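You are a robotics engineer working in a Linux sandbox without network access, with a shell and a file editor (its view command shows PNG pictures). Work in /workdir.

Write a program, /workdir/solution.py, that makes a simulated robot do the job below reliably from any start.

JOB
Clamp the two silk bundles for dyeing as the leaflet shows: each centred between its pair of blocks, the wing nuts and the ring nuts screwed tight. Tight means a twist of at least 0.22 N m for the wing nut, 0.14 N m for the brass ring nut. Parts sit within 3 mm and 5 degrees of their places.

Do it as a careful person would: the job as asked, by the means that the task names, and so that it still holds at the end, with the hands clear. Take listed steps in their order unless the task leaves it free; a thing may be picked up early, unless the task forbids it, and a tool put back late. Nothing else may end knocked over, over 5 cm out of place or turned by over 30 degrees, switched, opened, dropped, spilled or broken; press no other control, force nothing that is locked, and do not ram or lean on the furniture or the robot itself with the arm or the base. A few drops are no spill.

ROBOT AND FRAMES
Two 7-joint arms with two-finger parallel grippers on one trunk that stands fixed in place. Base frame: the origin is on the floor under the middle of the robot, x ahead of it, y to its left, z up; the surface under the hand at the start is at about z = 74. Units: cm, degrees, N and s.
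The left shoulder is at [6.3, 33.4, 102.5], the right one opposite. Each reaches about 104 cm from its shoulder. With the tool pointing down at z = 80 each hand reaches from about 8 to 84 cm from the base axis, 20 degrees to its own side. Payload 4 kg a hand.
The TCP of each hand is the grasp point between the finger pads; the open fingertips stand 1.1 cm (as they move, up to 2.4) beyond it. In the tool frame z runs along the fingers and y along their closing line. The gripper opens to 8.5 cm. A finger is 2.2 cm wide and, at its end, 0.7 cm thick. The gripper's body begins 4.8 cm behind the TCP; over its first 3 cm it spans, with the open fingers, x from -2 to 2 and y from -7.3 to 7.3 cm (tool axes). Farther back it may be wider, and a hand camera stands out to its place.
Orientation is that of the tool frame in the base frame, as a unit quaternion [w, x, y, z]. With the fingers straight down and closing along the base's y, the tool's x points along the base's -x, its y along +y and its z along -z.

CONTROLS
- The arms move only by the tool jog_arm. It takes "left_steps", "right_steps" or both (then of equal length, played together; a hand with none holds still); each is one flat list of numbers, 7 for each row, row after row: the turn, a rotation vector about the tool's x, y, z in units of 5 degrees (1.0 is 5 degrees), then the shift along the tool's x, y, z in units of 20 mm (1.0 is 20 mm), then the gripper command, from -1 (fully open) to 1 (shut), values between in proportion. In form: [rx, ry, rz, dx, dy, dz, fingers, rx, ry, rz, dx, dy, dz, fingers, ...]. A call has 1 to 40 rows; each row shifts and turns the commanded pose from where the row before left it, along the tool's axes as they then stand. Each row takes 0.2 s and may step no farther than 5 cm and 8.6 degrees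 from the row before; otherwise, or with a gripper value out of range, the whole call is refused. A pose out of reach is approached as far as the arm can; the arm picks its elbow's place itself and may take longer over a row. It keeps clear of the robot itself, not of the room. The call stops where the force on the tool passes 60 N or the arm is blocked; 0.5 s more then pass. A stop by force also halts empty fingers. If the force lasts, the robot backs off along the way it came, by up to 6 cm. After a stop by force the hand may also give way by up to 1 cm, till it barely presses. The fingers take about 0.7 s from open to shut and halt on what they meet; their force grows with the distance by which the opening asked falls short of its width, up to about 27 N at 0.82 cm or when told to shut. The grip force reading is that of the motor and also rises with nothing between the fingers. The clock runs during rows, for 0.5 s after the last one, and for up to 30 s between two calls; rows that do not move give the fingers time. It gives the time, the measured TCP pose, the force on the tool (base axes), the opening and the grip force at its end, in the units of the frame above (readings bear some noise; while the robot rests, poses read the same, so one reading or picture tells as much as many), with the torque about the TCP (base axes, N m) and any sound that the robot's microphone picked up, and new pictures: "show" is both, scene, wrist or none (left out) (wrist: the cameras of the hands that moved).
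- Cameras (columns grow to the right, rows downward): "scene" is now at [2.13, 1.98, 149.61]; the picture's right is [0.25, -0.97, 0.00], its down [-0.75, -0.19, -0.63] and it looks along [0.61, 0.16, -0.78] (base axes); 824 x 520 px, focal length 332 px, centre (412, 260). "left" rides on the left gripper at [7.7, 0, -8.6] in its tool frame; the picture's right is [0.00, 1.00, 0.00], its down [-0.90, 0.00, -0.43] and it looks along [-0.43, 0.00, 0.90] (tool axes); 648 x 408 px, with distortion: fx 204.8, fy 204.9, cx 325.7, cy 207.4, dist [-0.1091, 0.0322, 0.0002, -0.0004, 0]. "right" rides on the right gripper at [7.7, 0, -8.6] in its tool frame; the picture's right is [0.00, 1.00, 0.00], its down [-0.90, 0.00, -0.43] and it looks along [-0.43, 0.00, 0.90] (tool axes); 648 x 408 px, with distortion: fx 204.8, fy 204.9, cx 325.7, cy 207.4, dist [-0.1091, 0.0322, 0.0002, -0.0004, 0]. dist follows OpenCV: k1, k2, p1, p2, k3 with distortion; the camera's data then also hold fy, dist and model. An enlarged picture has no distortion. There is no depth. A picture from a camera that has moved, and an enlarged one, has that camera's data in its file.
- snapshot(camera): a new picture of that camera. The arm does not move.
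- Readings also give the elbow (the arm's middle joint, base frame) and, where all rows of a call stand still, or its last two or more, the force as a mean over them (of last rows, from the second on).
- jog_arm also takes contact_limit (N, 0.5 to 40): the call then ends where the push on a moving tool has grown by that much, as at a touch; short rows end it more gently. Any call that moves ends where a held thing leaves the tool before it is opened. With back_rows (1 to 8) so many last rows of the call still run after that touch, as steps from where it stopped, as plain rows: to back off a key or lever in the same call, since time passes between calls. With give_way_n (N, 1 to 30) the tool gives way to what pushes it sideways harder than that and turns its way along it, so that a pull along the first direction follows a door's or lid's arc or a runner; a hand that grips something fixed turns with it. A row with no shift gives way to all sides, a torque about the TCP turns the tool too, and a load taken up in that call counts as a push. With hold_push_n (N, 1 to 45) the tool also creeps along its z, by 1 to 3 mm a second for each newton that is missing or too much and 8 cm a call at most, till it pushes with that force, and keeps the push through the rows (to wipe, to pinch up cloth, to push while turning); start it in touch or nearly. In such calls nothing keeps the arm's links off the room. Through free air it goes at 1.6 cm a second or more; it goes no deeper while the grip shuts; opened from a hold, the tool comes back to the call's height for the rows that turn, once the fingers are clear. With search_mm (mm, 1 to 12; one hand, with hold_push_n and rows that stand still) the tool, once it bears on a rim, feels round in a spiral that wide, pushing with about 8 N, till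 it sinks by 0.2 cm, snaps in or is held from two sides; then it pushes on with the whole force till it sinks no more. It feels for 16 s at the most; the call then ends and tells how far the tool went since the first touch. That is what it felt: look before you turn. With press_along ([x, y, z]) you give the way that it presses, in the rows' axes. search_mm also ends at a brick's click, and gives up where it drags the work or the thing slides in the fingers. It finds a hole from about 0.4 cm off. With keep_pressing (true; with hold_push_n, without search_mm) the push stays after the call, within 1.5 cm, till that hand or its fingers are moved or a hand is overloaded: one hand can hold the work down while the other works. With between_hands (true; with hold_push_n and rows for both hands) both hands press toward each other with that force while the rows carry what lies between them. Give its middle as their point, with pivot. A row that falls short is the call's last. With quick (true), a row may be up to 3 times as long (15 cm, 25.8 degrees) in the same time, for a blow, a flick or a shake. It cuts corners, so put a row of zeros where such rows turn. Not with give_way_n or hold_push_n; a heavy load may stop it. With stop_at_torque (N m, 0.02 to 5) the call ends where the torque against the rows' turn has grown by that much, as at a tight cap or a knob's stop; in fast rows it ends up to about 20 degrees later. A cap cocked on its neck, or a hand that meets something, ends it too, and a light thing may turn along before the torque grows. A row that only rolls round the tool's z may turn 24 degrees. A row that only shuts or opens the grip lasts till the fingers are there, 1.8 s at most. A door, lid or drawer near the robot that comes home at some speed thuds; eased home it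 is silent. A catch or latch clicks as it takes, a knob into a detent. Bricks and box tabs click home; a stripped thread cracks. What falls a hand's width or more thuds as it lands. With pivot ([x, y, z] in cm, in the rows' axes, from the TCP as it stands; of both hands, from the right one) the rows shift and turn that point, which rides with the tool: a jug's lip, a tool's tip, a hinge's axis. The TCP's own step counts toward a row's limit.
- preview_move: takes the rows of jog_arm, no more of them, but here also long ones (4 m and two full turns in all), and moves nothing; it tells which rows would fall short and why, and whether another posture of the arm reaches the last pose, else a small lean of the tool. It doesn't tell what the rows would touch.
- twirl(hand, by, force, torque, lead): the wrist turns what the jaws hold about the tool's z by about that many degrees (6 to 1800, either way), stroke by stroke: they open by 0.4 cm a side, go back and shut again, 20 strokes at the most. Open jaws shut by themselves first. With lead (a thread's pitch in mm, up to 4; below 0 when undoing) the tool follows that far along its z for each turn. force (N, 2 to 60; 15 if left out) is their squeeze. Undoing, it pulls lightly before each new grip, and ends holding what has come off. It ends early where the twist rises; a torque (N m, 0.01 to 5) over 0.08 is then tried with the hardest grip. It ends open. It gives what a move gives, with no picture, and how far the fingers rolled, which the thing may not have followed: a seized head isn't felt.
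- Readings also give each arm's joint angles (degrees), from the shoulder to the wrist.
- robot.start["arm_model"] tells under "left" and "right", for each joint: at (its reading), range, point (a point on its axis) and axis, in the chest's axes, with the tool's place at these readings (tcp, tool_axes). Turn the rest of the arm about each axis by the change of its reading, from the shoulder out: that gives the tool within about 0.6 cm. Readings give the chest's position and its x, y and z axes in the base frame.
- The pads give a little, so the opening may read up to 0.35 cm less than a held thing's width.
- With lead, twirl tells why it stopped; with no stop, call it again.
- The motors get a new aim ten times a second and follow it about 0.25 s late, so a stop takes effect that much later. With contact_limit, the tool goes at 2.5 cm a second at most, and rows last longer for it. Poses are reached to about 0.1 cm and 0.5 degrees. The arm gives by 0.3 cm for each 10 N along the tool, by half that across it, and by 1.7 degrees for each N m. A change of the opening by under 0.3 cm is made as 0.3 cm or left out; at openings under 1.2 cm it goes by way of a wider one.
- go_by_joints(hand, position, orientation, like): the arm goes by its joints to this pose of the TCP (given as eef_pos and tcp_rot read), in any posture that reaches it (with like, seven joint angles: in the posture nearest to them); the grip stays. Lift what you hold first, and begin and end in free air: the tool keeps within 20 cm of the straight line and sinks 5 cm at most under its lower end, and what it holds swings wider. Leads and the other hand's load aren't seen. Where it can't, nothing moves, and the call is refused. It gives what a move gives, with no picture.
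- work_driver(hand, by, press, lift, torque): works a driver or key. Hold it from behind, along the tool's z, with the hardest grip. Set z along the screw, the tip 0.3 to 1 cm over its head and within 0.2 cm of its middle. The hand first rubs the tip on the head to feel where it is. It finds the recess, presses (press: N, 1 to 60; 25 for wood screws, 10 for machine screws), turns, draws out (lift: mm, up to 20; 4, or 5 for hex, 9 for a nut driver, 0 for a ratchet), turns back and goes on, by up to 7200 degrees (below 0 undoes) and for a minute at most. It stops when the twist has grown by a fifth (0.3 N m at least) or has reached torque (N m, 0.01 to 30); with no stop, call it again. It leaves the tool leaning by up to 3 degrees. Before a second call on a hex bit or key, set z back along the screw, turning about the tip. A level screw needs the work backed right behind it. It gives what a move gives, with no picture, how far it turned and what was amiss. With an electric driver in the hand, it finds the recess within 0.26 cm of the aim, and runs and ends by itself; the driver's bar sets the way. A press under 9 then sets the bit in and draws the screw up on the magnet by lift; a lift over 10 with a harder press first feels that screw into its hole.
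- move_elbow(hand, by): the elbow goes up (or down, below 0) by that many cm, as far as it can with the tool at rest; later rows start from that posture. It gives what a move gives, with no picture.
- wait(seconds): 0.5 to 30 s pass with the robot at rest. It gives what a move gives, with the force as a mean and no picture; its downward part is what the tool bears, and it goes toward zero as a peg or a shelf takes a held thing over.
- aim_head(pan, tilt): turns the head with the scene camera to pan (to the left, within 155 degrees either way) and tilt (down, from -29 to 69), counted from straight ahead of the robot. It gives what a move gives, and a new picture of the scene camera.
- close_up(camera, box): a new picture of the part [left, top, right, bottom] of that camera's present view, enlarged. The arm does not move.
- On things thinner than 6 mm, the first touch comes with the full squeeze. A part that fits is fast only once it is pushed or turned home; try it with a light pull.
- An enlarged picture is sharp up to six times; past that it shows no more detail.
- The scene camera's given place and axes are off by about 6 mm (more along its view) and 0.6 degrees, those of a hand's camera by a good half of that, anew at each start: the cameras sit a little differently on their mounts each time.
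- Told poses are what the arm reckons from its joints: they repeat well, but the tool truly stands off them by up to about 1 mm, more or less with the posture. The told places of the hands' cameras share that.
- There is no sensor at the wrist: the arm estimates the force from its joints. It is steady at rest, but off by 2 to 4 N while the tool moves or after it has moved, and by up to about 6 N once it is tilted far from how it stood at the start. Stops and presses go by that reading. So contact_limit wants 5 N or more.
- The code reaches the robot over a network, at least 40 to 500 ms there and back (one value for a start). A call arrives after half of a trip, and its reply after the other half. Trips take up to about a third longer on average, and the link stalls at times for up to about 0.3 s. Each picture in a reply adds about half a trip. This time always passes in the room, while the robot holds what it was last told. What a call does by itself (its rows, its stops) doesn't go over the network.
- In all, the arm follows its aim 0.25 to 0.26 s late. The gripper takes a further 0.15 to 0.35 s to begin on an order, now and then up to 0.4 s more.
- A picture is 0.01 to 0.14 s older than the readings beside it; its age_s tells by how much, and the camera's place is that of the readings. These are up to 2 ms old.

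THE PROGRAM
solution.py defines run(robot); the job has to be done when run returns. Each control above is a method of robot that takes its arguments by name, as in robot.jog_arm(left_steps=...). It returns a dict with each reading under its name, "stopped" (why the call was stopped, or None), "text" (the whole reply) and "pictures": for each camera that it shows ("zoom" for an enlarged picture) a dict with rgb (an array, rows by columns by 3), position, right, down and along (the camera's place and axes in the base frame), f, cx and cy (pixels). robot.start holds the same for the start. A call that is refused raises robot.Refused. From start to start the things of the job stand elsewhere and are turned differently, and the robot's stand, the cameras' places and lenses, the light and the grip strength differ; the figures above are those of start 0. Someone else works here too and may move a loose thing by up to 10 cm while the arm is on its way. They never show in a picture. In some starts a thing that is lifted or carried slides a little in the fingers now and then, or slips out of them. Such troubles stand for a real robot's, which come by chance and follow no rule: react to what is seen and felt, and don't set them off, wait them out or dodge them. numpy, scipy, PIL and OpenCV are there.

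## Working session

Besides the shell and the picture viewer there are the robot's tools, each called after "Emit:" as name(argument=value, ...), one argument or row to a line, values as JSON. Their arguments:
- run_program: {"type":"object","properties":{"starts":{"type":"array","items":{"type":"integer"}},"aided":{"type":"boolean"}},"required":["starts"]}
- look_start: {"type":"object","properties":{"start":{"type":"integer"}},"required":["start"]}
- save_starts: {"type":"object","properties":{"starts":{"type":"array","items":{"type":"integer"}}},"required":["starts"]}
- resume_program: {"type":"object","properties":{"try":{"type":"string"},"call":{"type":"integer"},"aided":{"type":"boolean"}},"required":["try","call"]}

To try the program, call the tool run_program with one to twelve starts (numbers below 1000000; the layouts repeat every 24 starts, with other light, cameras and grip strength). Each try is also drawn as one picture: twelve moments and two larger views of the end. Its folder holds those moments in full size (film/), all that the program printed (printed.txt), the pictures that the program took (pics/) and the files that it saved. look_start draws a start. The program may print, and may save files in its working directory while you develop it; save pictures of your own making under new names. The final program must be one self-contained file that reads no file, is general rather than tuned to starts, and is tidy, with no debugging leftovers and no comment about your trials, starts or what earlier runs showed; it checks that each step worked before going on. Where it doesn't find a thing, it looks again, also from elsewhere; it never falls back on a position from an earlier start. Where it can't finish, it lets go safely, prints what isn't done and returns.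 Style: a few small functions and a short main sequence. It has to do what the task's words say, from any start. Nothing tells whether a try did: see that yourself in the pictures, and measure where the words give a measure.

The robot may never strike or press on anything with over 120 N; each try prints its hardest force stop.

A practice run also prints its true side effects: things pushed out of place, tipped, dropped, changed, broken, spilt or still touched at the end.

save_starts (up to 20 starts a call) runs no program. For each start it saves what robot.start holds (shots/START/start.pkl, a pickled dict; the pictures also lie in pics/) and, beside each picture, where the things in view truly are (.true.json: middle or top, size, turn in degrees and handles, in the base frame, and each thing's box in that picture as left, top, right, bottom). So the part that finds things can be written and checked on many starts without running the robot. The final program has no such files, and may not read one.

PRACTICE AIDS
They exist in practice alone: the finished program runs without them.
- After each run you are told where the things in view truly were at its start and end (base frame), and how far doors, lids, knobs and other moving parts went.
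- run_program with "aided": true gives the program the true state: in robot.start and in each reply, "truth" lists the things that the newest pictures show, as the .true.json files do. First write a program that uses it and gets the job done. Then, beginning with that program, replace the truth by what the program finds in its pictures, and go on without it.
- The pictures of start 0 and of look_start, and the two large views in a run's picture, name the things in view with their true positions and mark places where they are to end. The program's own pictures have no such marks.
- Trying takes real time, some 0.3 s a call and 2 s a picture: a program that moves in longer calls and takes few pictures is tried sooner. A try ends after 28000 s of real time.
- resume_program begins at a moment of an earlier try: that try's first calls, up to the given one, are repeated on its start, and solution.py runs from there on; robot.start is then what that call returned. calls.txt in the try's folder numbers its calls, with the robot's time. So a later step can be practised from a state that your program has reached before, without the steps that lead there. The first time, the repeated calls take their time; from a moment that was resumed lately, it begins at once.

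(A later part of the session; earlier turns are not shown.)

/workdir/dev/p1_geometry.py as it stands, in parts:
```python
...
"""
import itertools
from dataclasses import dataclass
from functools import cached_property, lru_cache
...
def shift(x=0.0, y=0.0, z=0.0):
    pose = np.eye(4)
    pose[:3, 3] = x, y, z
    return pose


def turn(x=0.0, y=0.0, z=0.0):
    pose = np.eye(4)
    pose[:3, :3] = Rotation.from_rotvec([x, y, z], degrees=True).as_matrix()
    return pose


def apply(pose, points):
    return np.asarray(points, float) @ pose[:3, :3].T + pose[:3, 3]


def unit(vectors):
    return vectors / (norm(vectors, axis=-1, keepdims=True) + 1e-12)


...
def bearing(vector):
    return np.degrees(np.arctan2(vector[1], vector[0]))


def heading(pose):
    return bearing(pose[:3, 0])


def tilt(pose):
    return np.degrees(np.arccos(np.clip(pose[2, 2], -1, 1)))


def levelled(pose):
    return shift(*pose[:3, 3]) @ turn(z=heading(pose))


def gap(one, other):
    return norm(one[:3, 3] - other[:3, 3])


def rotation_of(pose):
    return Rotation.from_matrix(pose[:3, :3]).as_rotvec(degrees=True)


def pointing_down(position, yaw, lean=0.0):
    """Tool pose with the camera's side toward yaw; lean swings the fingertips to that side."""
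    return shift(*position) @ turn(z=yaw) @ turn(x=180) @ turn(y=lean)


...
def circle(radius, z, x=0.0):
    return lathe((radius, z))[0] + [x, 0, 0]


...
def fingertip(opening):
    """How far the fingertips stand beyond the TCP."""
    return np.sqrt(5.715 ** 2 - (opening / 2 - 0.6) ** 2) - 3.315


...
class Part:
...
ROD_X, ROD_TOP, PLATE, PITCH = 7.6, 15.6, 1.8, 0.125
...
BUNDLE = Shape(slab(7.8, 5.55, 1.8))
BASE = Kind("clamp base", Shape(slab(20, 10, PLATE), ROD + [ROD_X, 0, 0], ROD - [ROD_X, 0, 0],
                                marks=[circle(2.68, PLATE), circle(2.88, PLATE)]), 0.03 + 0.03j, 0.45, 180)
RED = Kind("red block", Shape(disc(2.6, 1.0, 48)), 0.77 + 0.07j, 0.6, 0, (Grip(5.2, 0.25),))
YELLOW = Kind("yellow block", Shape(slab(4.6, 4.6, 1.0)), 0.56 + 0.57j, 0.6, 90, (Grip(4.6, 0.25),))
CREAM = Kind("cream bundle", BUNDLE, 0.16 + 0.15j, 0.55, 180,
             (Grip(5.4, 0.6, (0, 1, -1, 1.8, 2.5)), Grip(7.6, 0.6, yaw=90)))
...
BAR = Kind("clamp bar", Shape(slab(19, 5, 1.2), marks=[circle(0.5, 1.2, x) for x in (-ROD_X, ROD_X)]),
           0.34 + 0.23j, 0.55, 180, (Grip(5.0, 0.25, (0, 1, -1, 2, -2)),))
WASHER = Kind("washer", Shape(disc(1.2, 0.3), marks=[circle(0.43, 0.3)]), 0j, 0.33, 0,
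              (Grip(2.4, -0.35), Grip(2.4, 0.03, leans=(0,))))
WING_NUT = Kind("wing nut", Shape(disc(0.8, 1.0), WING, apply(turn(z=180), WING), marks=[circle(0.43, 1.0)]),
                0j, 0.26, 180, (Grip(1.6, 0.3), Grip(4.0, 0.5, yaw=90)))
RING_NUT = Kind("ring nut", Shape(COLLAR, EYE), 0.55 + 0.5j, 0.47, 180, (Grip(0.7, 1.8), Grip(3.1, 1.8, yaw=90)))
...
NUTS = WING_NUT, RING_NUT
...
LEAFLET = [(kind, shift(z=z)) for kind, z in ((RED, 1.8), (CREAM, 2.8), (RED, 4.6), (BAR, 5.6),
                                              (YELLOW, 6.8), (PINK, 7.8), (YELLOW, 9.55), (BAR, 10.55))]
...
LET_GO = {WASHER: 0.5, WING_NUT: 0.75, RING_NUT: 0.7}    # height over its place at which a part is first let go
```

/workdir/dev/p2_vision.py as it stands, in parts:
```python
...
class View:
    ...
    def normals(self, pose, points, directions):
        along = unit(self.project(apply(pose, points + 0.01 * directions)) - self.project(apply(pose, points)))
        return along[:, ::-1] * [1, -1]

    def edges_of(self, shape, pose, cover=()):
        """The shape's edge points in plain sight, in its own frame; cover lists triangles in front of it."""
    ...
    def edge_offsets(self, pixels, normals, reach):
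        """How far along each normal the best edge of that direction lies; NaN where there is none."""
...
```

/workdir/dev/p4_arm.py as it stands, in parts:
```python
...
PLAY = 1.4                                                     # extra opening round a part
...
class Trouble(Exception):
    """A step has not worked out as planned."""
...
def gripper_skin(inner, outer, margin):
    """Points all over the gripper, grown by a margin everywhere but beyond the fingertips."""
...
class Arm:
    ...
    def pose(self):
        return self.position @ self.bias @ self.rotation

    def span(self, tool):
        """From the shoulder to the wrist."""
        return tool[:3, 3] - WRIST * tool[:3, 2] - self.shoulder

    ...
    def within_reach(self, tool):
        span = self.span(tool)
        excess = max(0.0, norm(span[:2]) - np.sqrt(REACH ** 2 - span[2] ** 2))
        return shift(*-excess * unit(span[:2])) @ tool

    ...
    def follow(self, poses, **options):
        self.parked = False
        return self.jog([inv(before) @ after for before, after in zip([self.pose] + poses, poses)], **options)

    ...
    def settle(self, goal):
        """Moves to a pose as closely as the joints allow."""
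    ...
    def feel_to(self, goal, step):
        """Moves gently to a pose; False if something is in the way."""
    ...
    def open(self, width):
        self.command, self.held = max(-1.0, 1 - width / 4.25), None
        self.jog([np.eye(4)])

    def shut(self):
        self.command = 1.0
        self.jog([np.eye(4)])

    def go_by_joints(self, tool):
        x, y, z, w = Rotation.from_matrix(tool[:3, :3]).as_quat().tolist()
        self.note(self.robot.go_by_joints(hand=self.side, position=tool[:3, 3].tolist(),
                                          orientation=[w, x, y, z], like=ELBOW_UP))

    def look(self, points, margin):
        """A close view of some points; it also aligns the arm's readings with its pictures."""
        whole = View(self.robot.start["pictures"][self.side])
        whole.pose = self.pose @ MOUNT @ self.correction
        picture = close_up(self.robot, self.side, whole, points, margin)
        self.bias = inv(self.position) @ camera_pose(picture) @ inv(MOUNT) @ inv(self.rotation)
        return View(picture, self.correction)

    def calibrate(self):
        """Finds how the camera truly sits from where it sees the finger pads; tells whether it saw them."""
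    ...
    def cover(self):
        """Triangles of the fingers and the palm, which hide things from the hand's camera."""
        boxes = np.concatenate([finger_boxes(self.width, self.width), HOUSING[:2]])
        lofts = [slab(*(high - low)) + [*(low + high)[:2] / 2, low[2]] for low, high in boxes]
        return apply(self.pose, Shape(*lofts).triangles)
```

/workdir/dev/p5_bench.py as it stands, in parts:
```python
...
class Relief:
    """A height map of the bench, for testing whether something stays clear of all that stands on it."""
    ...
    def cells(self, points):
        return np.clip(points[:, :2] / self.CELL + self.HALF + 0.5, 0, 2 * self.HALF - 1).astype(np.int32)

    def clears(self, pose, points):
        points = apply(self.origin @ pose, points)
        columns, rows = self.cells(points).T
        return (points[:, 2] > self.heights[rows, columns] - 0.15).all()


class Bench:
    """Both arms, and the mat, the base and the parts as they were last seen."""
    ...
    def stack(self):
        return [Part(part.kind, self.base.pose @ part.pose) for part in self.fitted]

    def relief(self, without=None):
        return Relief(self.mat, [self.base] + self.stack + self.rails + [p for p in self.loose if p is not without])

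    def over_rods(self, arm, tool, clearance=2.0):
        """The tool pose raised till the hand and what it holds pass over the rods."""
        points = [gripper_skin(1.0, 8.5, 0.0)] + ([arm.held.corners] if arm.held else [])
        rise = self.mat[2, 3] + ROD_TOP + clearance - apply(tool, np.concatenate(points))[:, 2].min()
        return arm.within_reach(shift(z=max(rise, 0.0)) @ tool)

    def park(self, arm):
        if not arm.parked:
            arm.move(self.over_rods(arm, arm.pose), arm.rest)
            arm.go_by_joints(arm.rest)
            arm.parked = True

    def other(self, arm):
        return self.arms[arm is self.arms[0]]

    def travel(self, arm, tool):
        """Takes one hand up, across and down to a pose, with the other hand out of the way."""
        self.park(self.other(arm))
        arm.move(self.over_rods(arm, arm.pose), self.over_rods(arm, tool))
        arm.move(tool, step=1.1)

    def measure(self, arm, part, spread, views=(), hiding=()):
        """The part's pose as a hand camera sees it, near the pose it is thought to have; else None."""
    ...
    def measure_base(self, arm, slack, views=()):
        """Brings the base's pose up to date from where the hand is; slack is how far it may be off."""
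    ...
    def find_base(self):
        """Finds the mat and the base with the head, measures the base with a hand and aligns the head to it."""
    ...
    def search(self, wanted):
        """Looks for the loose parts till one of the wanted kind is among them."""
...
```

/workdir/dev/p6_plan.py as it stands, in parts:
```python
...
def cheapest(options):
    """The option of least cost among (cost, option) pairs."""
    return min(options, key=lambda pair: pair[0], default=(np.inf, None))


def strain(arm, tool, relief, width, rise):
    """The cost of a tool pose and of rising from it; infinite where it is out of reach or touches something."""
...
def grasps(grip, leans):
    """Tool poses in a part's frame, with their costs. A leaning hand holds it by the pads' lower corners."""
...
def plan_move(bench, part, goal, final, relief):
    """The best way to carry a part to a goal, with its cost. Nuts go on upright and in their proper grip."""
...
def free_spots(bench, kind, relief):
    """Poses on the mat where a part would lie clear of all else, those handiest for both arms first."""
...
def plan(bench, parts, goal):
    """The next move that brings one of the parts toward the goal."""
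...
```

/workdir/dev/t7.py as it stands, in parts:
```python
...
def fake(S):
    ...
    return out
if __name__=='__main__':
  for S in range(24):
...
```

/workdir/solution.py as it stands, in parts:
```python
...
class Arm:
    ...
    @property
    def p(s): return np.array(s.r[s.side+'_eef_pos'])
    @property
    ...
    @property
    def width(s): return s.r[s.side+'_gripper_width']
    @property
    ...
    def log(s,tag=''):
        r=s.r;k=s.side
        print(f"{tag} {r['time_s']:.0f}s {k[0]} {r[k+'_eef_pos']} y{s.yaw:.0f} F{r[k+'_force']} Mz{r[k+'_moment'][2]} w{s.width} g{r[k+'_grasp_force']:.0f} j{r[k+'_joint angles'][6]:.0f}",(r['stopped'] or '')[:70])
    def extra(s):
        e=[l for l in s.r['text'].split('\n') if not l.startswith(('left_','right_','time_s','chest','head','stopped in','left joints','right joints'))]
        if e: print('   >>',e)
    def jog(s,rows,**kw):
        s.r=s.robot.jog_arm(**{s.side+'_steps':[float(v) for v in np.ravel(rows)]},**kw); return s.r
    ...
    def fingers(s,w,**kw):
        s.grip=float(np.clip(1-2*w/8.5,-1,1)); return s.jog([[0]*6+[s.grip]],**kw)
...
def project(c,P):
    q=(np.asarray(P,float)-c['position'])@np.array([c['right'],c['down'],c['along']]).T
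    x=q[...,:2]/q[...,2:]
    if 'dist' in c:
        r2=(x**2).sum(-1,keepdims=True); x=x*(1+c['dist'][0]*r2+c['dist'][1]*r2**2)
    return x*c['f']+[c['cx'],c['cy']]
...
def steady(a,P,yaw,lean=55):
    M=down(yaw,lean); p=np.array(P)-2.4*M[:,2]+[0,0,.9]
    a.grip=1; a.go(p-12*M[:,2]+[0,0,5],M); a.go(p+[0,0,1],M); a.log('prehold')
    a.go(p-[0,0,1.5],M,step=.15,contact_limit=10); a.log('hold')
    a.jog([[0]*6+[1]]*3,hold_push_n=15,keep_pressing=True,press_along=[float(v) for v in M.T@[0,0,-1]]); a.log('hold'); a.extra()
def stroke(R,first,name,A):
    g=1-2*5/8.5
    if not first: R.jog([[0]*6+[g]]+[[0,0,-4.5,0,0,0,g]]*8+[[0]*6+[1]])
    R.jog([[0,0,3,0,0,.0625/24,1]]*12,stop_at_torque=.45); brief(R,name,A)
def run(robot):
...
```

```bash
cd /workdir && cat > /tmp/d.py <<'E'
exec(open('/workdir/dev/t7.py').read().split("if __name__=='__main__'")[0])
b=fake(17); b.fitted=[Part(k,p) for k,p in LEAFLET[:8]]; b.loose=[p for p in b.loose if p.kind in(WASHER,)+NUTS]
print(b.base.pose[:3,3],heading(b.base.pose))
def why(tool,rel,w):
    P=gripper_skin(w,w+PLAY,.1); Q=apply(rel.origin@tool,P); c,r=rel.cells(Q).T; bad=Q[:,2]<=rel.heights[r,c]-.15
    return (P[bad].mean(0).round(1).tolist(),int(bad.sum())) if bad.any() else 'ok'
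for w in [p for p in b.loose if p.kind is WASHER][1:]:
  rel=b.relief(w); print(w.pose[:3,3])
  for arm in b.arms:
    for lean in (10,14,18,24,32,45):
        c,g=next(grasps(WASHER.grips[0],[lean]))
        for y in range(-60,61,15):
            t=w.pose@turn(z=y)@g; sp=norm(arm.span(shift(z=3)@t))
            if sp<74: print(arm.side,lean,y,round(sp,1),why(t,rel,2.4))
for k,p in LEAFLET[8:10]:
    goal=b.base.pose@shift(z=.5)@p
    for arm in b.arms: print(goal[:3,3],arm.side,[round(min(strain(arm,goal@e@g,rel,2.4,4) for e in WASHER.spins),1) for c,g in grasps(WASHER.grips[0],(10,14,18,24,32,45))])
E
python3 /tmp/d.py
```

```text
[64.   -0.5  74.87] 129.0
[77.5  -2.5  75.67]
left 14 -60 74.0 ([0.5, 6.8, -6.0], 34)
left 14 -45 73.0 ([-1.0, 6.8, -6.7], 43)
left 14 -30 72.6 ([-1.7, 6.5, -7.5], 19)
left 14 -15 72.8 ([-5.7, 2.7, -9.1], 4)
left 14 0 73.5 ([-5.4, 2.2, -9.1], 22)
left 18 -60 72.1 ([0.8, 6.7, -5.8], 27)
left 18 -45 70.9 ([-0.6, 6.9, -6.7], 54)
left 18 -30 70.4 ([-1.5, 6.6, -7.2], 31)
left 18 -15 70.6 ([-4.4, 3.2, -9.2], 22)
left 18 0 71.5 ([-4.8, 2.3, -9.5], 58)
left 18 15 73.1 ([-5.3, 0.7, -9.6], 74)
left 24 -60 69.5 ([0.9, 6.2, -4.8], 13)
left 24 -45 67.7 ([-0.3, 6.9, -6.9], 69)
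left 24 -30 67.0 ([-1.2, 6.6, -7.4], 55)
left 24 -15 67.3 ([-3.5, 3.6, -9.1], 91)
left 24 0 68.6 ([-4.1, 2.1, -9.7], 151)
left 24 15 70.8 ([-4.5, 0.7, -9.8], 179)
left 24 30 73.7 ([-4.3, -1.3, -9.8], 150)
left 32 -60 66.2 ([0.2, 4.2, -1.4], 4)
left 32 -45 63.8 ([-0.1, 6.9, -7.0], 83)
left 32 -30 62.7 ([-1.1, 6.1, -7.8], 112)
left 32 -15 63.1 ([-3.1, 3.4, -9.3], 258)
left 32 0 65.0 ([-3.6, 1.6, -10.0], 376)
left 32 15 68.0 ([-3.8, 0.2, -10.1], 420)
left 32 30 71.9 ([-3.6, -1.4, -9.9], 313)
left 45 -60 61.6 ([-1.2, 1.4, 2.4], 2)
left 45 -45 58.1 ([-0.1, 6.8, -7.2], 93)
left 45 -30 56.5 ([-2.2, 4.4, -10.3], 394)
left 45 -15 57.2 ([-2.6, 2.7, -10.4], 768)
left 45 0 59.9 ([-2.8, 0.7, -10.7], 939)
left 45 15 64.3 ([-2.8, -0.5, -10.2], 750)
left 45 30 69.8 ([-2.3, -2.1, -9.4], 513)
right 10 -15 73.9 ok
right 10 0 73.2 ([-5.5, 2.4, -8.9], 10)
right 10 15 72.8 ([-5.7, 1.5, -8.9], 13)
right 10 30 72.7 ([-5.7, -1.1, -8.9], 17)
right 10 45 73.1 ([-5.2, -2.2, -8.0], 14)
right 10 60 73.8 ([-0.8, -0.7, 2.4], 4)
right 14 -30 73.8 ([-1.7, 6.5, -7.5], 19)
right 14 -15 72.3 ([-5.7, 2.7, -9.1], 4)
right 14 0 71.2 ([-5.4, 2.2, -9.1], 22)
right 14 15 70.6 ([-5.6, 1.1, -9.1], 36)
right 14 30 70.6 ([-5.5, -1.3, -9.0], 32)
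right 14 45 71.1 ([-5.2, -2.2, -8.5], 21)
right 14 60 72.1 ([-1.2, -1.4, 2.4], 2)
right 18 -30 72.6 ([-1.5, 6.6, -7.2], 31)
right 18 -15 70.6 ([-4.4, 3.2, -9.2], 22)
right 18 0 69.2 ([-4.8, 2.3, -9.5], 58)
right 18 15 68.4 ([-5.3, 0.7, -9.6], 74)
right 18 30 68.3 ([-5.3, -1.2, -9.5], 60)
right 18 45 69.0 ([-4.7, -2.4, -9.2], 44)
right 18 60 70.4 ([-2.7, -4.0, -7.4], 15)
right 24 -30 70.9 ([-1.2, 6.6, -7.4], 55)
right 24 -15 68.2 ([-3.5, 3.6, -9.1], 91)
right 24 0 66.1 ([-4.1, 2.1, -9.7], 151)
right 24 15 65.0 ([-4.5, 0.7, -9.8], 179)
right 24 30 65.0 ([-4.3, -1.3, -9.8], 150)
right 24 45 65.9 ([-3.8, -2.6, -9.5], 106)
right 24 60 67.9 ([-2.0, -5.0, -8.1], 64)
right 32 -45 73.2 ([-0.1, 6.9, -7.0], 83)
right 32 -30 68.9 ([-1.1, 6.1, -7.8], 112)
right 32 -15 65.2 ([-3.1, 3.4, -9.3], 258)
right 32 0 62.3 ([-3.6, 1.6, -10.0], 376)
right 32 15 60.8 ([-3.8, 0.2, -10.1], 420)
right 32 30 60.7 ([-3.6, -1.4, -9.9], 313)
right 32 45 62.1 ([-2.8, -3.2, -9.4], 236)
right 32 60 64.7 ([-1.5, -5.1, -7.8], 136)
right 45 -45 72.4 ([-0.1, 6.8, -7.2], 93)
right 45 -30 66.5 ([-2.2, 4.4, -10.3], 394)
right 45 -15 61.2 ([-2.6, 2.7, -10.4], 768)
right 45 0 57.1 ([-2.8, 0.7, -10.7], 939)
right 45 15 54.7 ([-2.8, -0.5, -10.2], 750)
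right 45 30 54.6 ([-2.3, -2.1, -9.4], 513)
right 45 45 56.6 ([-1.4, -3.8, -8.7], 377)
right 45 60 60.5 ([-0.5, -5.2, -7.2], 245)
[68.78 -6.41 87.1 ] left [np.float64(2.9), np.float64(1.1), np.float64(3.0), np.float64(3.0), np.float64(3.0), np.float64(3.0)]
[68.78 -6.41 87.1 ] right [np.float64(1.0), np.float64(1.8), np.float64(3.0), np.float64(3.0), np.float64(3.0), np.float64(3.0)]
[59.22  5.41 87.1 ] left [np.float64(3.0), np.float64(3.0), np.float64(3.0), np.float64(3.0), np.float64(3.0), np.float64(3.0)]
[59.22  5.41 87.1 ] right [np.float64(3.0), np.float64(3.0), np.float64(3.0), np.float64(3.0), np.float64(3.0), np.float64(3.0)]
```

```bash
cd /workdir && grep -v '^   >>' runs/013_start2/printed.txt | tail -n 42 | cut -c1-120; echo; grep -v '^   >>' runs/011_start2/printed.txt | tail -n 32 | cut -c1-120
```

```text
  T clamp ba [59.6, -3.4, 81.1] 89.0 1 [80.4, 81.7] 
at 415s r [55.37, -19.61, 77.65] y45 F[4.7, -3.5, 4.4] Mz-0.13 w3.55 g0 j56 
shut 416s r [55.39, -19.63, 77.66] y45 F[1.5, -2.9, 3.6] Mz-0.07 w1.6 g26 j56 
lift 418s r [55.35, -19.56, 80.56] y45 F[0.0, -2.7, 1.7] Mz0.01 w1.6 g26 j55 
touch 430s r [59.52, 4.03, 90.3] y115 F[-1.1, -3.6, 6.2] Mz0.1 w1.55 g27 j88 
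y-65 z90.17 Fz7.6 Mz0.26 w1.48 nut (-43.0, 87.5, 0) base -91.0 
y-65 z89.63 Fz2.1 Mz0.16 w1.48 nut (137.0, 87.4, 0) base -91.0 
y-65 z89.51 Fz1.4 Mz0.09 w1.48 nut (-42.0, 87.4, 0) base -91.0 
y-65 z89.43 Fz1.7 Mz0.0 w1.48 nut (138.0, 87.3, 0) base -91.0 
y-65 z89.3 Fz2.9 Mz-0.06 w1.48 nut (-42.0, 87.2, 0) base -91.0 
y-65 z89.16 Fz0.0 Mz0.04 w1.48 nut (138.0, 87.2, 0) base -91.0 
y-65 z89.11 Fz3.0 Mz0.08 w1.48 nut (-42.0, 87.1, 0) base -91.0 
y-65 z88.95 Fz2.9 Mz0.1 w2.35 nut (154.0, 87.1, 0) base -91.0 
y-65 z88.86 Fz3.0 Mz0.03 w2.35 nut (-26.0, 87.0, 0) base -91.0 
y-65 z88.77 Fz3.2 Mz0.05 w2.35 nut (154.0, 86.9, 0) base -91.0 
y-65 z88.72 Fz3.7 Mz0.0 w2.35 nut (-26.0, 86.9, 0) base -91.0 
y-65 z88.65 Fz6.5 Mz-0.01 w2.35 nut (154.0, 86.8, 0) base -91.0 
y53 z88.72 Fz2.6 Mz-0.02 w2.2 nut (90.0, 86.8, 0) base -127.0 stopped in row 5 (right hand): the torque grew by the amou
prehold 542s l [50.21, 1.57, 79.96] y-35 F[0.0, 1.6, -0.7] Mz0.06 w0.0 g21 j30 
hold 545s l [50.15, 1.64, 78.95] y-35 F[-0.1, 1.8, 0.1] Mz0.06 w0.0 g21 j30 stopped in row 13 (left hand): the force on 
hold 547s l [50.12, 1.65, 78.92] y-35 F[-3.9, 5.5, 15.5] Mz0.12 w0.0 g17 j29 
real 226.2358274459839
  T clamp ba [55.0, -1.9, 85.9] 53.0 0 [85.3, 86.6] 
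  T clamp ba [55.1, -1.9, 81.0] 53.0 0 [80.4, 81.6] 
y51 z88.7 Fz1.7 Mz0.53 w2.25 nut (90.0, 86.8, 0) base -127.0 
y49 z88.7 Fz1.4 Mz1.34 w2.33 nut (90.0, 86.8, 0) base -127.0 
y46 z88.8 Fz1.3 Mz1.29 w2.33 nut (87.0, 86.9, 1) base -130.0 
y43 z88.76 Fz4.3 Mz1.54 w2.45 nut (86.0, 86.8, 1) base -131.0 
y40 z88.77 Fz4.0 Mz1.66 w2.65 nut (86.0, 86.8, 1) base -131.0 
y38 z88.75 Fz3.8 Mz1.8 w2.8 nut (85.0, 86.8, 1) base -132.0 
y33 z88.76 Fz1.6 Mz0.71 w2.8 nut (85.0, 86.8, 1) base -132.0 
y30 z88.77 Fz2.7 Mz0.68 w2.88 nut (85.0, 86.8, 1) base -132.0 
y135 z89.65 Fz4.3 Mz-0.04 w1.6 nut (-41.0, 86.9, 0) base -133.0 
y132 z89.64 Fz5.4 Mz-0.02 w1.6 nut (-41.0, 86.9, 0) base -133.0 
y127 z89.64 Fz4.3 Mz-0.02 w1.55 nut (-41.0, 86.9, 0) base -133.0 
y123 z89.63 Fz1.4 Mz0.02 w1.52 nut (-41.0, 86.9, 0) base -133.0 
y119 z89.62 Fz1.8 Mz0.01 w1.52 nut (-41.0, 86.9, 0) base -133.0 
y115 z89.63 Fz3.7 Mz0.11 w1.48 nut (-41.0, 86.9, 0) base -133.0 
y112 z89.63 Fz2.5 Mz0.58 w1.52 nut (-41.0, 86.9, 0) base -133.0 
y109 z89.63 Fz3.6 Mz0.93 w1.65 nut (-42.0, 86.9, 0) base -133.0 
y105 z89.62 Fz4.0 Mz1.04 w1.88 nut (-42.0, 86.9, 0) base -133.0 
y101 z89.61 Fz3.5 Mz1.12 w2.08 nut (-42.0, 86.9, 0) base -133.0 

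  T brass ri [59.7, -11.1, 92.4] 110.0 0 [90.3, 94.5] 
y-70 z94.41 Fz5.1 Mz0.12 w0.68 nut (-70.0, 90.2, 0) base -90.0 
y-70 z94.48 Fz0.9 Mz0.05 w0.68 nut (110.0, 90.2, 0) base -90.0 
y-70 z94.47 Fz2.5 Mz0.08 w0.68 nut (-70.0, 90.1, 0) base -90.0 
y-71 z94.31 Fz3.5 Mz0.13 w0.68 nut (109.0, 90.1, 0) base -90.0 
y-70 z94.28 Fz1.5 Mz0.12 w0.68 nut (-70.0, 90.0, 0) base -90.0 
y-71 z94.22 Fz4.4 Mz-0.03 w0.68 nut (110.0, 89.9, 0) base -90.0 
y-70 z94.22 Fz3.3 Mz-0.01 w0.68 nut (-70.0, 89.9, 0) base -90.0 
y-71 z94.05 Fz3.5 Mz-0.15 w0.68 nut (109.0, 89.8, 0) base -90.0 
y-70 z94.11 Fz1.4 Mz0.2 w0.68 nut (-70.0, 89.7, 0) base -90.0 
y-70 z94.04 Fz5.1 Mz0.14 w0.68 nut (110.0, 89.7, 0) base -90.0 
y-71 z93.97 Fz2.9 Mz-0.07 w0.68 nut (-71.0, 89.6, 0) base -90.0 
y-70 z93.88 Fz1.6 Mz0.21 w0.72 nut (110.0, 89.6, 0) base -90.0 
y92 z93.93 Fz2.2 Mz0.56 w1.32 nut (110.0, 89.6, 0) base -90.0 stopped in row 3 (right hand): the torque grew by the amou
y90 z93.93 Fz2.6 Mz0.59 w1.35 nut (110.0, 89.6, 0) base -90.0 
y88 z93.93 Fz0.6 Mz0.47 w1.45 nut (110.0, 89.6, 0) base -90.0 
y86 z93.94 Fz2.1 Mz0.5 w1.52 nut (110.0, 89.6, 0) base -90.0 
y84 z93.95 Fz2.3 Mz0.5 w1.55 nut (110.0, 89.6, 0) base -90.0 
y82 z93.96 Fz2.4 Mz0.63 w1.6 nut (110.0, 89.6, 0) base -90.0 
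y80 z93.96 Fz3.4 Mz0.62 w1.68 nut (110.0, 89.6, 0) base -90.0 
y78 z93.93 Fz0.9 Mz0.63 w1.73 nut (110.0, 89.6, 0) base -90.0 
y76 z93.95 Fz2.0 Mz0.58 w1.75 nut (110.0, 89.6, 0) base -90.0 
y70 z94.0 Fz7.9 Mz0.56 w1.68 nut (107.0, 89.6, 1) base -93.0 
y64 z93.97 Fz2.7 Mz0.5 w1.75 nut (107.0, 89.6, 1) base -93.0 
y58 z94.02 Fz2.9 Mz0.23 w1.65 nut (107.0, 89.7, 2) base -93.0 
y52 z94.05 Fz2.2 Mz0.34 w1.65 nut (107.0, 89.7, 2) base -94.0 
y46 z94.08 Fz4.3 Mz0.2 w1.6 nut (107.0, 89.7, 3) base -94.0 
y40 z94.09 Fz2.3 Mz0.06 w0.93 nut (105.0, 89.8, 3) base -95.0 
y33 z94.0 Fz5.2 Mz0.02 w0.0 nut (105.0, 89.8, 5) base -95.0 stopped in row 4 (right hand): the held thing left the tool;
y27 z94.03 Fz3.7 Mz0.0 w0.0 nut (105.0, 89.8, 5) base -95.0 
y21 z93.97 Fz-0.1 Mz-0.09 w0.0 nut (105.0, 89.8, 5) base -95.0 
y15 z94.02 Fz2.2 Mz-0.04 w0.0 nut (105.0, 89.8, 5) base -95.0 
```

```bash
cd /workdir && cat > dev/p7_carry.py <<'E'


# ---------------------------------------------------------------- taking and laying parts

HOVER = shift(z=4.5)


def take(bench, move):
    """Grips a part and lifts it. Returns False, without touching it, if a close look calls for a new plan."""
    arm, part = move.arm, move.part
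    arm.open(move.grip.width + PLAY)
    bench.travel(arm, arm.within_reach(HOVER @ part.pose @ move.grasp))
    expected, seen = part.pose, bench.measure(arm, part, [1.5, 1.5, 0.8, 4, 4, 15])
    if seen is None:
        bench.loose.remove(part)
        raise Trouble(f"the {part.kind.name} is not where it was")
    part.pose = seen if tilt(seen) > 3 else levelled(seen)
    if gap(part.pose, expected) > 0.6 or norm(rotation_of(inv(expected) @ part.pose)) > 6:
        return False
    tool = part.pose @ move.grasp
    arm.settle(shift(z=part.kind.shape.height - move.grip.tips + 0.5) @ tool)
    if not arm.feel_to(tool, 0.3):
        raise Trouble(f"the fingers meet something beside the {part.kind.name}")
    arm.settle(tool)
    arm.shut()
    if abs(arm.width - move.grip.width) > 0.45:
        raise Trouble(f"the fingers have not closed on the {part.kind.name}")
    bench.loose.remove(part)
    arm.held = Part(part.kind, inv(move.grasp))
    arm.move(arm.within_reach(HOVER @ tool), step=1.0)
    return True


def measure_held(arm, view):
    """Brings the pose of the held part up to date, as it may have slid between the fingers."""
    pads, part = arm.pose @ shift(z=fingertip(arm.width) - 0.5), arm.held
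    for spread in [0.6, 0.15, 0.6, 2, 8, 2], [2.5, 0.3, 2, 5, 45, 5]:
        fit = Fit([view], part.kind.shape, arm.pose @ part.pose, spread, pads, [arm.cover()])
        if fit.support > 0.6 * part.kind.clarity:
            part.pose = inv(arm.pose) @ fit.pose
            return
    raise Trouble(f"the {part.kind.name} cannot be made out between the fingers")


def release(arm):
    arm.open(arm.width + PLAY)
    arm.move(arm.within_reach(shift(z=2.5) @ arm.pose), step=1.0)


def set_down(bench, arm, goal):
    """Puts the held part on a free spot of the mat."""
    part = arm.held
    bench.travel(arm, arm.within_reach(HOVER @ goal @ inv(part.pose)))
    with contextlib.suppress(Trouble):
        measure_held(arm, arm.look(apply(arm.pose, part.corners), 1.5))
    arm.feel_to(shift(z=0.8) @ goal @ inv(part.pose), 0.5)
    arm.feel_to(shift(z=-0.1) @ goal @ inv(part.pose), 0.15)
    bench.loose.append(Part(part.kind, goal))
    release(arm)


def bring(bench, move):
    """Carries the held part down to its place in the clamp, checking base and grip by eye on the way."""
    arm, part, place = move.arm, move.arm.held, inv(bench.base.pose) @ move.goal
    small = part.kind in LET_GO

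    def aim(slack):
        rod_tip = apply(bench.base.pose, [[place[0, 3], 0, ROD_TOP]])
        view = arm.look(np.r_[apply(arm.pose, part.corners), rod_tip[:int(small)]], 1.2)
        measure_held(arm, view)
        bench.measure_base(arm, slack, [view] * small)
        tool = bench.base.pose @ place @ inv(part.pose)
        skin = gripper_skin(move.grip.width, move.grip.width, -0.1)
        if not bench.relief().clears(shift(z=0.1) @ tool, skin) or part.kind in NUTS and tilt(tool) < 175:
            raise Trouble(f"the {part.kind.name} has slid too far in the fingers")
        return tool

    aside = shift(y=5) if part.kind is BAR else shift(x=-1.5 * small)
    bench.travel(arm, bench.over_rods(arm, move.goal @ move.grasp @ aside, 2.5))
    tool = aim(1.0)
    if small or part.kind is BAR:
        arm.move(bench.over_rods(arm, tool))
        above = shift(z=ROD_TOP + 0.5 - place[2, 3])
    else:
        arm.move(bench.over_rods(arm, tool, 1.0))
        if not arm.feel_to(shift(z=2) @ tool, 0.5):
            raise Trouble("the hand meets something over the stack")
        tool, above = aim(0.4), shift(z=0.6)
    along_rods = lambda rise: bench.base.pose @ rise @ inv(bench.base.pose) @ tool
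    arm.settle(along_rods(above))
    entered = shift(z=max(0.0, above[2, 3] - 1.5))
    if not (arm.feel_to(along_rods(entered), 0.15) and arm.feel_to(tool, 0.4)):
        raise Trouble(f"the {part.kind.name} does not go down to its place")
    return place


def lay(bench, move):
    """Lays the held part in the clamp and checks by eye that it sits at its place."""
    arm, kind = move.arm, move.part.kind
    place = shift(z=-LET_GO.get(kind, 0)) @ bring(bench, move)
    release(arm)
    part = Part(kind, bench.base.pose @ place)
    bench.loose.append(part)
    bench.measure_base(arm, 0.4)
    seen = bench.measure(arm, part, [0.6, 0.6, 0.05, 1, 1, 8])
    if seen is None:
        raise Trouble(f"the {kind.name} is not to be seen at its place")
    part.pose, error = seen, inv(bench.base.pose @ place) @ seen
    if norm(error[:2, 3]) > 0.2 or abs(heading(error)) > 3:
        raise Trouble(f"the {kind.name} lies off its place")
    bench.loose.remove(part)
    bench.fitted.append(Part(kind, place))


def set_aside(bench, arm):
    """Puts down whatever the hand holds, wherever there is room."""
    part, relief = arm.held, bench.relief()
    spots = [pose @ spin for pose in itertools.islice(free_spots(bench, part.kind, relief), 40)
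             for spin in part.kind.spins]
    tools = [shift(z=0.4) @ pose @ inv(part.pose) for pose in spots]
    costs = [strain(arm, tool, relief, round(arm.width, 1), 3.0) for tool in tools]
    set_down(bench, arm, spots[np.argmin(costs)])
E
cat > dev/p8_nuts.py <<'E'


# ---------------------------------------------------------------- screwing the nuts

TIGHT = 0.42    # N m, well over what either nut needs, as the reading is rough


def screw(arm, axis, angle, **options):
    """Turns the hand clockwise about a rod, sinking with the thread."""
    start = inv(axis) @ arm.pose
    return arm.follow([axis @ shift(z=-PITCH * a / 360) @ turn(z=-a) @ start
                       for a in np.linspace(0, angle, int(angle / 8) + 3)[1:]], **options)


def stroke_left(arm):
    return arm.roll(arm.pose) - arm.rolls[0] - 25


def start_nut(bench, move):
    """Sets the held nut on its rod and gives it its first turn, with a light push."""
    arm, kind = move.arm, move.part.kind
    place = bring(bench, move)
    axis, arm.held = bench.base.pose @ place, None
    bench.fitted.append(Part(kind, place))
    before = arm.pose
    screw(arm, axis, max(stroke_left(arm), 0.0), hold_push_n=6)
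    bench.fitted[-1].pose = place @ turn(z=heading(arm.pose) - heading(before))


def nut_grasp(bench, arm, nut):
    """The tool pose on a nut from which the longest stroke can be made."""
    grasp = next(grasps(nut.kind.grips[0], (0,)))[1]
    tools = [bench.base.pose @ nut.pose @ spin @ grasp for spin in nut.kind.spins]
    return min(tools, key=lambda tool: (arm.rolls[1] + 10 - arm.roll(tool)) % 360)


def regrip(bench, arm, index):
    """Opens, turns back, measures the nut on its rod and grips it again. Returns how far it stands over its seat."""
    nut = bench.fitted[index]
    arm.open(5.4)
    arm.move(shift(z=0.3) @ nut_grasp(bench, arm, nut), step=1.0)
    view = arm.look(bench.stack[index].corners, 1.5)
    bench.measure_base(arm, 0.5, [view])
    seen = bench.measure(arm, bench.stack[index], [0.01, 0.01, 0.3, 0, 0, 35], [view])
    if seen is None:
        raise Trouble(f"the {nut.kind.name} is not to be seen on its rod")
    seen = inv(bench.base.pose) @ seen
    nut.pose = shift(nut.pose[0, 3], 0, seen[2, 3]) @ turn(z=heading(seen))
    arm.settle(nut_grasp(bench, arm, nut))
    arm.shut()
    if abs(arm.width - nut.kind.grips[0].width) > 0.3:
        raise Trouble(f"the fingers have not closed on the {nut.kind.name}")
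    return nut.pose[2, 3] - LEAFLET[index][1][2, 3]


def turn_nut(bench, arm, index, angle, **options):
    before, nut = arm.pose, bench.fitted[index]
    screw(arm, bench.base.pose @ nut.pose, angle, **options)
    nut.pose = nut.pose @ turn(z=heading(arm.pose) - heading(before))


def go_to_nut(bench, index):
    """Brings the nearer hand over a nut, unless it is there already."""
    nut = bench.fitted[index]
    there = [arm for arm in bench.arms if gap(arm.pose, nut_grasp(bench, arm, nut)) < 1]
    if there:
        return there[0]
    arm = min(bench.arms, key=lambda arm: norm(arm.span(nut_grasp(bench, arm, nut))))
    arm.open(5.4)
    bench.travel(arm, arm.within_reach(shift(z=3.5) @ nut_grasp(bench, arm, nut)))
    bench.measure_base(arm, 1.0)
    return arm


def run_down(bench, index, leave):
    """Screws a nut down, half a turn at a time, till it is this near its seat."""
    arm, kind = go_to_nut(bench, index), LEAFLET[index][0]
    for _ in range(25):
        height = regrip(bench, arm, index)
        if height < leave:
            return arm
        push = {"hold_push_n": 6} if height > LET_GO[kind] - 0.08 else {}
        turn_nut(bench, arm, index, stroke_left(arm), **push)
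    raise Trouble(f"the {kind.name} does not run down its thread")


def steadying_pose(bench, arm, nut):
    """Where shut fingers can bear on the margin of the plate, clear of the hand that turns the nut."""
    relief, options = bench.relief(), []
    for x, y, roll in itertools.product((0, -3, 3, -5.5, 5.5), (-3.9, 3.9), range(-30, 31, 10)):
        point = apply(bench.base.pose, [x, y, PLATE])
        tool = pointing_down(point, bearing(point - arm.shoulder) + roll, 55) @ shift(1.1, 0, -fingertip(0))
        skin = apply(inv(nut.pose) @ tool, gripper_skin(0.0, 0.0, 0.0))
        room = (norm(skin[:, :2], axis=1) - np.interp(skin[:, 2], [0, 4, 8, 10], [4, 7.3, 7.3, 10])).min()
        cost = strain(arm, shift(z=1.2) @ tool, relief, 0.0, 0.0) + abs(x) / 3 + (roll / 12) ** 2
        options.append((cost + 2 * max(0.0, 3.5 - room) if room > 1 else np.inf, inv(bench.base.pose) @ tool))
    cost, tool = cheapest(options)
    if cost == np.inf:
        raise Trouble("there is no room to steady the base")
    return tool


@contextlib.contextmanager
def steadied(bench, arm, nut):
    """Holds the base down with one hand, so that it does not turn with the nut."""
    on_base = steadying_pose(bench, arm, nut)
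    tool = bench.base.pose @ on_base
    back = -unit(tool[:2, 2])
    far, near = pointing_down(tool[:3, 3] + [*12 * back, 12], bearing(-back), 20), shift(*2 * back, 3) @ tool
    arm.shut()
    try:
        arm.move(far, near, step=1.5)
        bench.measure_base(arm, 1.0)
        tool = bench.base.pose @ on_base
        arm.move(shift(z=1) @ tool, step=1.0)
        arm.feel_to(shift(z=-0.2) @ tool, 0.15)
        arm.jog([np.eye(4)] * 4, hold_push_n=15, keep_pressing=True, press_along=(-tool[2, :3]).tolist())
        if gap(arm.pose, tool) > 0.8:
            raise Trouble("the steadying hand does not bear on the plate")
        yield
    finally:
        arm.move(shift(z=1.5) @ arm.pose, near, far, step=1.5)
        bench.park(arm)


def twist_home(bench, arm, index):
    """One wary stroke; tells whether the nut has resisted with the full twist or pried the fingers apart."""
    width, resisted = arm.width, 0
    for _ in range(30):
        if resisted == 2 or not resisted and stroke_left(arm) < 3:
            break
        turn_nut(bench, arm, index, 2 if resisted else min(30, stroke_left(arm)), stop_at_torque=0.3)
        resisted = resisted + 1 if arm.twist > TIGHT or arm.width > width + 0.35 else 0
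    return resisted == 2


def tighten(bench, index):
    arm = go_to_nut(bench, index)
    arm.open(5.4)
    with steadied(bench, bench.other(arm), bench.stack[index]):
        for _ in range(12):
            height = regrip(bench, arm, index)
            tight = twist_home(bench, arm, index)
            if tight:
                break
        arm.open(5.4)
    arm.move(bench.over_rods(arm, shift(z=3) @ arm.pose), step=1.5)
    if not tight or height > 0.3:
        raise Trouble(f"the {LEAFLET[index][0].name} has not come tight on its seat")
E
cat > dev/p9_job.py <<'E'


# ---------------------------------------------------------------- the job

def get_ready(bench):
    """Brings the arms to rest with their elbows up, calibrates the hand cameras and finds everything."""
    for arm in bench.arms:
        arm.go_by_joints(arm.rest)
        arm.parked = True
    for arm in bench.arms:
        if not arm.calibrate():
            arm.move(shift(y=-0.5 * arm.rest[1, 3]) @ arm.rest)
            if not arm.calibrate():
                raise Trouble(f"the {arm.side} camera does not see its fingers")
    bench.find_base()
    bench.search(RED)


def clear_the_way(bench):
    """Moves to a free spot any washer or nut that the finished stack would shut in."""
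    tower = [Part(kind, bench.base.pose @ place) for kind, place in LEAFLET if kind not in LET_GO]
    for part in [part for part in bench.loose if part.kind in LET_GO]:
        for _ in range(4):
            later = bench.relief(part, tower)
            spots = list(itertools.islice(free_spots(bench, part.kind, later), 30))
            if plan_move(bench, part, part.pose, False, later)[0] < np.inf:
                break
            goal = min(spots, key=lambda pose: plan_move(bench, Part(part.kind, pose), pose, False, later)[0])
            cost, move = plan_move(bench, part, goal, False, bench.relief(part))
            if cost < np.inf and take(bench, move):
                set_down(bench, move.arm, move.goal)
                break


def assemble(bench, count):
    """Puts the leaflet's parts on the base, in order, till there are so many."""
    for _ in range(8 * count):
        if len(bench.fitted) >= count:
            return
        kind, place = LEAFLET[len(bench.fitted)]
        if not any(part.kind is kind for part in bench.loose):
            bench.search(kind)
        goal = bench.base.pose @ shift(z=LET_GO.get(kind, 0)) @ place
        parts = [part for part in bench.loose if part.kind is kind]
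        move = plan(bench, [part for part in parts if gap(part.pose, goal) < 3] or parts, goal)
        if not take(bench, move):
            continue
        if not move.final:
            set_down(bench, move.arm, move.goal)
        elif kind in NUTS:
            start_nut(bench, move)
        else:
            lay(bench, move)
    raise Trouble("the stack does not grow")


def first_wing_nut(bench):
    """It is only run down to the washer: tightened alone it would tip the top bar."""
    assemble(bench, 11)
    arm = run_down(bench, 10, 0.1)
    arm.open(5.4)
    arm.move(bench.over_rods(arm, arm.pose), step=1.5)


def fit_nut(bench, index):
    assemble(bench, index + 1)
    run_down(bench, index, 0.22)
    tighten(bench, index)


def recover(bench):
    """After a trouble: empties the hands, lifts them clear and looks where the base is now."""
    for arm in bench.arms:
        if arm.held:
            set_aside(bench, arm)
        elif not arm.parked and bench.mat is not None:
            arm.open(max(arm.width, 3.0) + 0.5)
            arm.move(bench.over_rods(arm, shift(z=3) @ arm.pose), step=1.5)


STEPS = [("finding the parts", get_ready), ("freeing shut-in parts", clear_the_way),
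         ("stacking blocks, bundles, bars and washers", assemble, 10),
         ("putting on the first wing nut", first_wing_nut), ("fitting the second wing nut", fit_nut, 11),
         ("tightening the first wing nut", tighten, 10),
         ("fitting the first ring nut", fit_nut, 12), ("fitting the second ring nut", fit_nut, 13)]


def run(robot):
    bench, steps, troubles = Bench(robot), list(STEPS), 0
    while steps and troubles < 6:
        _, action, *arguments = steps[0]
        try:
            action(bench, *arguments)
            steps.pop(0)
        except (Trouble, robot.Refused) as trouble:
            print("Trouble:", trouble)
            troubles += 1
            with contextlib.suppress(Trouble, robot.Refused):
                recover(bench)
    for arm in bench.arms:
        with contextlib.suppress(Trouble, robot.Refused):
            bench.park(arm)
    print("Not done: " + "; ".join(step[0] for step in steps) if steps else "The clamp is built and tight.")
E
cat > dev/debug.py <<'E'


# ======== DEV ONLY ========
import os as _os, time as _time, pickle as _pickle
np.set_printoptions(precision=2, suppress=True, linewidth=200)
_S = dict(t=0.0, n=0, calls=0, t0=_time.time())
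def _p6(T): return ' '.join(f'{v:.2f}' for v in T[:3, 3]) + ' r ' + ' '.join(f'{v:.1f}' for v in rotation_of(T))
def _log(*a): print(f"[{_S['t']:.0f}s c{_S['calls']}]", *a)
class _Robot:
    def __init__(s, r): s._r = r; s.start = r.start; s.Refused = r.Refused
    def __getattr__(s, n):
        def call(**k):
            r = getattr(s._r, n)(**k); _S['calls'] += 1; _S['t'] = r.get('time_s') or _S['t']
            if n == 'jog_arm':
                h = 'left' if 'left_steps' in k else 'right'
                if r.get('stopped') or 'stop_at_torque' in k or 'hold_push_n' in k:
                    _log('   jog', h[0], r[h + '_eef_pos'], 'F', r[h + '_force'], 'Mz', r[h + '_moment'][2], 'w', r[h + '_gripper_width'], 'j', [round(j) for j in r[h + '_joint angles']], (r.get('stopped') or '')[:110])
                e = [l for l in r['text'].split('\n') if l and not l.startswith(('left_', 'right_', 'time_s', 'chest', 'head', 'stopped in', 'left joints', 'right joints'))]
                if e: _log('   >>', str(e)[:300])
            return r
        return call
_fit0 = Fit.__init__
def _fit(s, views, shape, guess, spread, frame=None, cover=()):
    _fit0(s, views, shape, guess, spread, frame, cover)
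    if views[0].size[0] > 700: return
    _S['n'] += 1; name = ([k.name for k in (BASE, RED, YELLOW, CREAM, BAR, WASHER, WING_NUT, RING_NUT) if k.shape is shape] + ['pads'])[0].split()[-1 if shape in (BASE.shape, BAR.shape, BUNDLE) else 0]
    _log(f"  fit{_S['n']} {name} s={s.support:.2f} at", s.pose[:3, 3], f'y{heading(s.pose):.1f} t{tilt(s.pose):.1f} d', _p6(inv(s.frame) @ s.pose @ inv(s.local)))
    ims = []
    for v in views:
        im = v.rgb[..., ::-1].copy(); P, D = v.edges_of(shape, s.pose, cover)
        if len(P):
            px = v.project(apply(s.pose, P))
            for p, e in zip(px[::2], v.edge_offsets(px, v.normals(s.pose, P, D), 3)[::2]):
                cv2.circle(im, tuple(int(round(q)) for q in p * 16), 12, (0, 255, 0) if abs(e) < 1 else (0, 255, 255) if abs(e) < 3.5 else (0, 0, 255), -1, cv2.LINE_AA, 4)
        ims.append(cv2.resize(im, (648, 411)))
    cv2.imwrite(f"f{_S['n']:03d}.jpg", np.hstack(ims), [1, 88])
    _pickle.dump(dict(name=name, views=[(cv2.imencode('.jpg', v.rgb, [1, 97])[1], v.f, v.centre, v.pose) for v in views], guess=guess, spread=spread, frame=frame, cover=[c.astype(np.float32) for c in cover], pose=s.pose), open(f"f{_S['n']:03d}.pkl", 'wb'))
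Fit.__init__ = _fit
def _wrap(name, before=None, after=None, owner=None):
    f = getattr(owner, name) if owner else globals()[name]
    def g(*a, **k):
        if before: _log(name, before(*a, **k))
        r = f(*a, **k)
        if after: _log(name, '->', after(r, *a, **k))
        return r
    setattr(owner, name, g) if owner else globals().__setitem__(name, g)
_wrap('take', lambda b, m: f"{m.part.kind.name} {m.arm.side} at {m.part.pose[:3,3]} grasp {m.grasp[:3,3]} lean {180-tilt(m.grasp):.0f} roll {m.arm.roll(m.part.pose@m.grasp):.0f}>{m.arm.roll(m.goal@m.grasp):.0f} {'' if m.final else 'RELAY '+str(m.goal[:2,3])} real {_time.time()-_S['t0']:.0f}", lambda r, b, m: f'{r} w {m.arm.width}')
_wrap('regrip', None, lambda r, b, a, i: f'{i} height {r:.3f} w {a.width} real {_time.time()-_S["t0"]:.0f}')
_wrap('search', None, lambda r, b, k: [(p.kind.name[:6], *np.round(p.pose[:3, 3], 1).tolist(), round(heading(p.pose))) for p in b.loose], Bench)
_wrap('measure', None, lambda r, b, a, p, *x: None if r is None else 'base' if p.kind is BASE else 'in base ' + _p6(inv(b.base.pose) @ r), Bench)
_run = run
def run(robot):
    _run(_Robot(robot)); _log('END real', round(_time.time() - _S['t0']))
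E
python3 - <<'E'
s=open('/workdir/dev/p5_bench.py').read()
s=s.replace('''    def relief(self, without=None):
        return Relief(self.mat, [self.base] + self.stack + self.rails + [p for p in self.loose if p is not without])''','''    def relief(self, without=None, extra=()):
        loose = [part for part in self.loose if part is not without]
        return Relief(self.mat, [self.base, *self.stack, *self.rails, *loose, *extra])''')
open('/workdir/dev/p5_bench.py','w').write(s)
s=open('/workdir/dev/p1_geometry.py').read()
s=s.replace("import itertools\n","import contextlib\nimport itertools\n")
open('/workdir/dev/p1_geometry.py','w').write(s)
E
cat > dev/build.sh <<'E'
#!/bin/sh
# ./dev/build.sh [extra dev files...]  -> solution.py
cd /workdir && cat dev/p[1-9]_*.py "$@" > solution.py && python3 -m py_compile solution.py && wc -l solution.py
E
chmod +x dev/build.sh; dev/build.sh dev/debug.py; python3 -m pyflakes solution.py 2>&1 | head; df -h /workdir | tail -1
```

```text
1312 solution.py
python3.13: No module named pyflakes
/dev/vda        252G  1.7G   80G   3% /
```

```bash
cd /workdir && wc -l dev/p[1-9]_*.py
```

```text
  229 dev/p1_geometry.py
  165 dev/p2_vision.py
   72 dev/p3_search.py
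  176 dev/p4_arm.py
  150 dev/p5_bench.py
   93 dev/p6_plan.py
  122 dev/p7_carry.py
  149 dev/p8_nuts.py
  103 dev/p9_job.py
 1259 total
```

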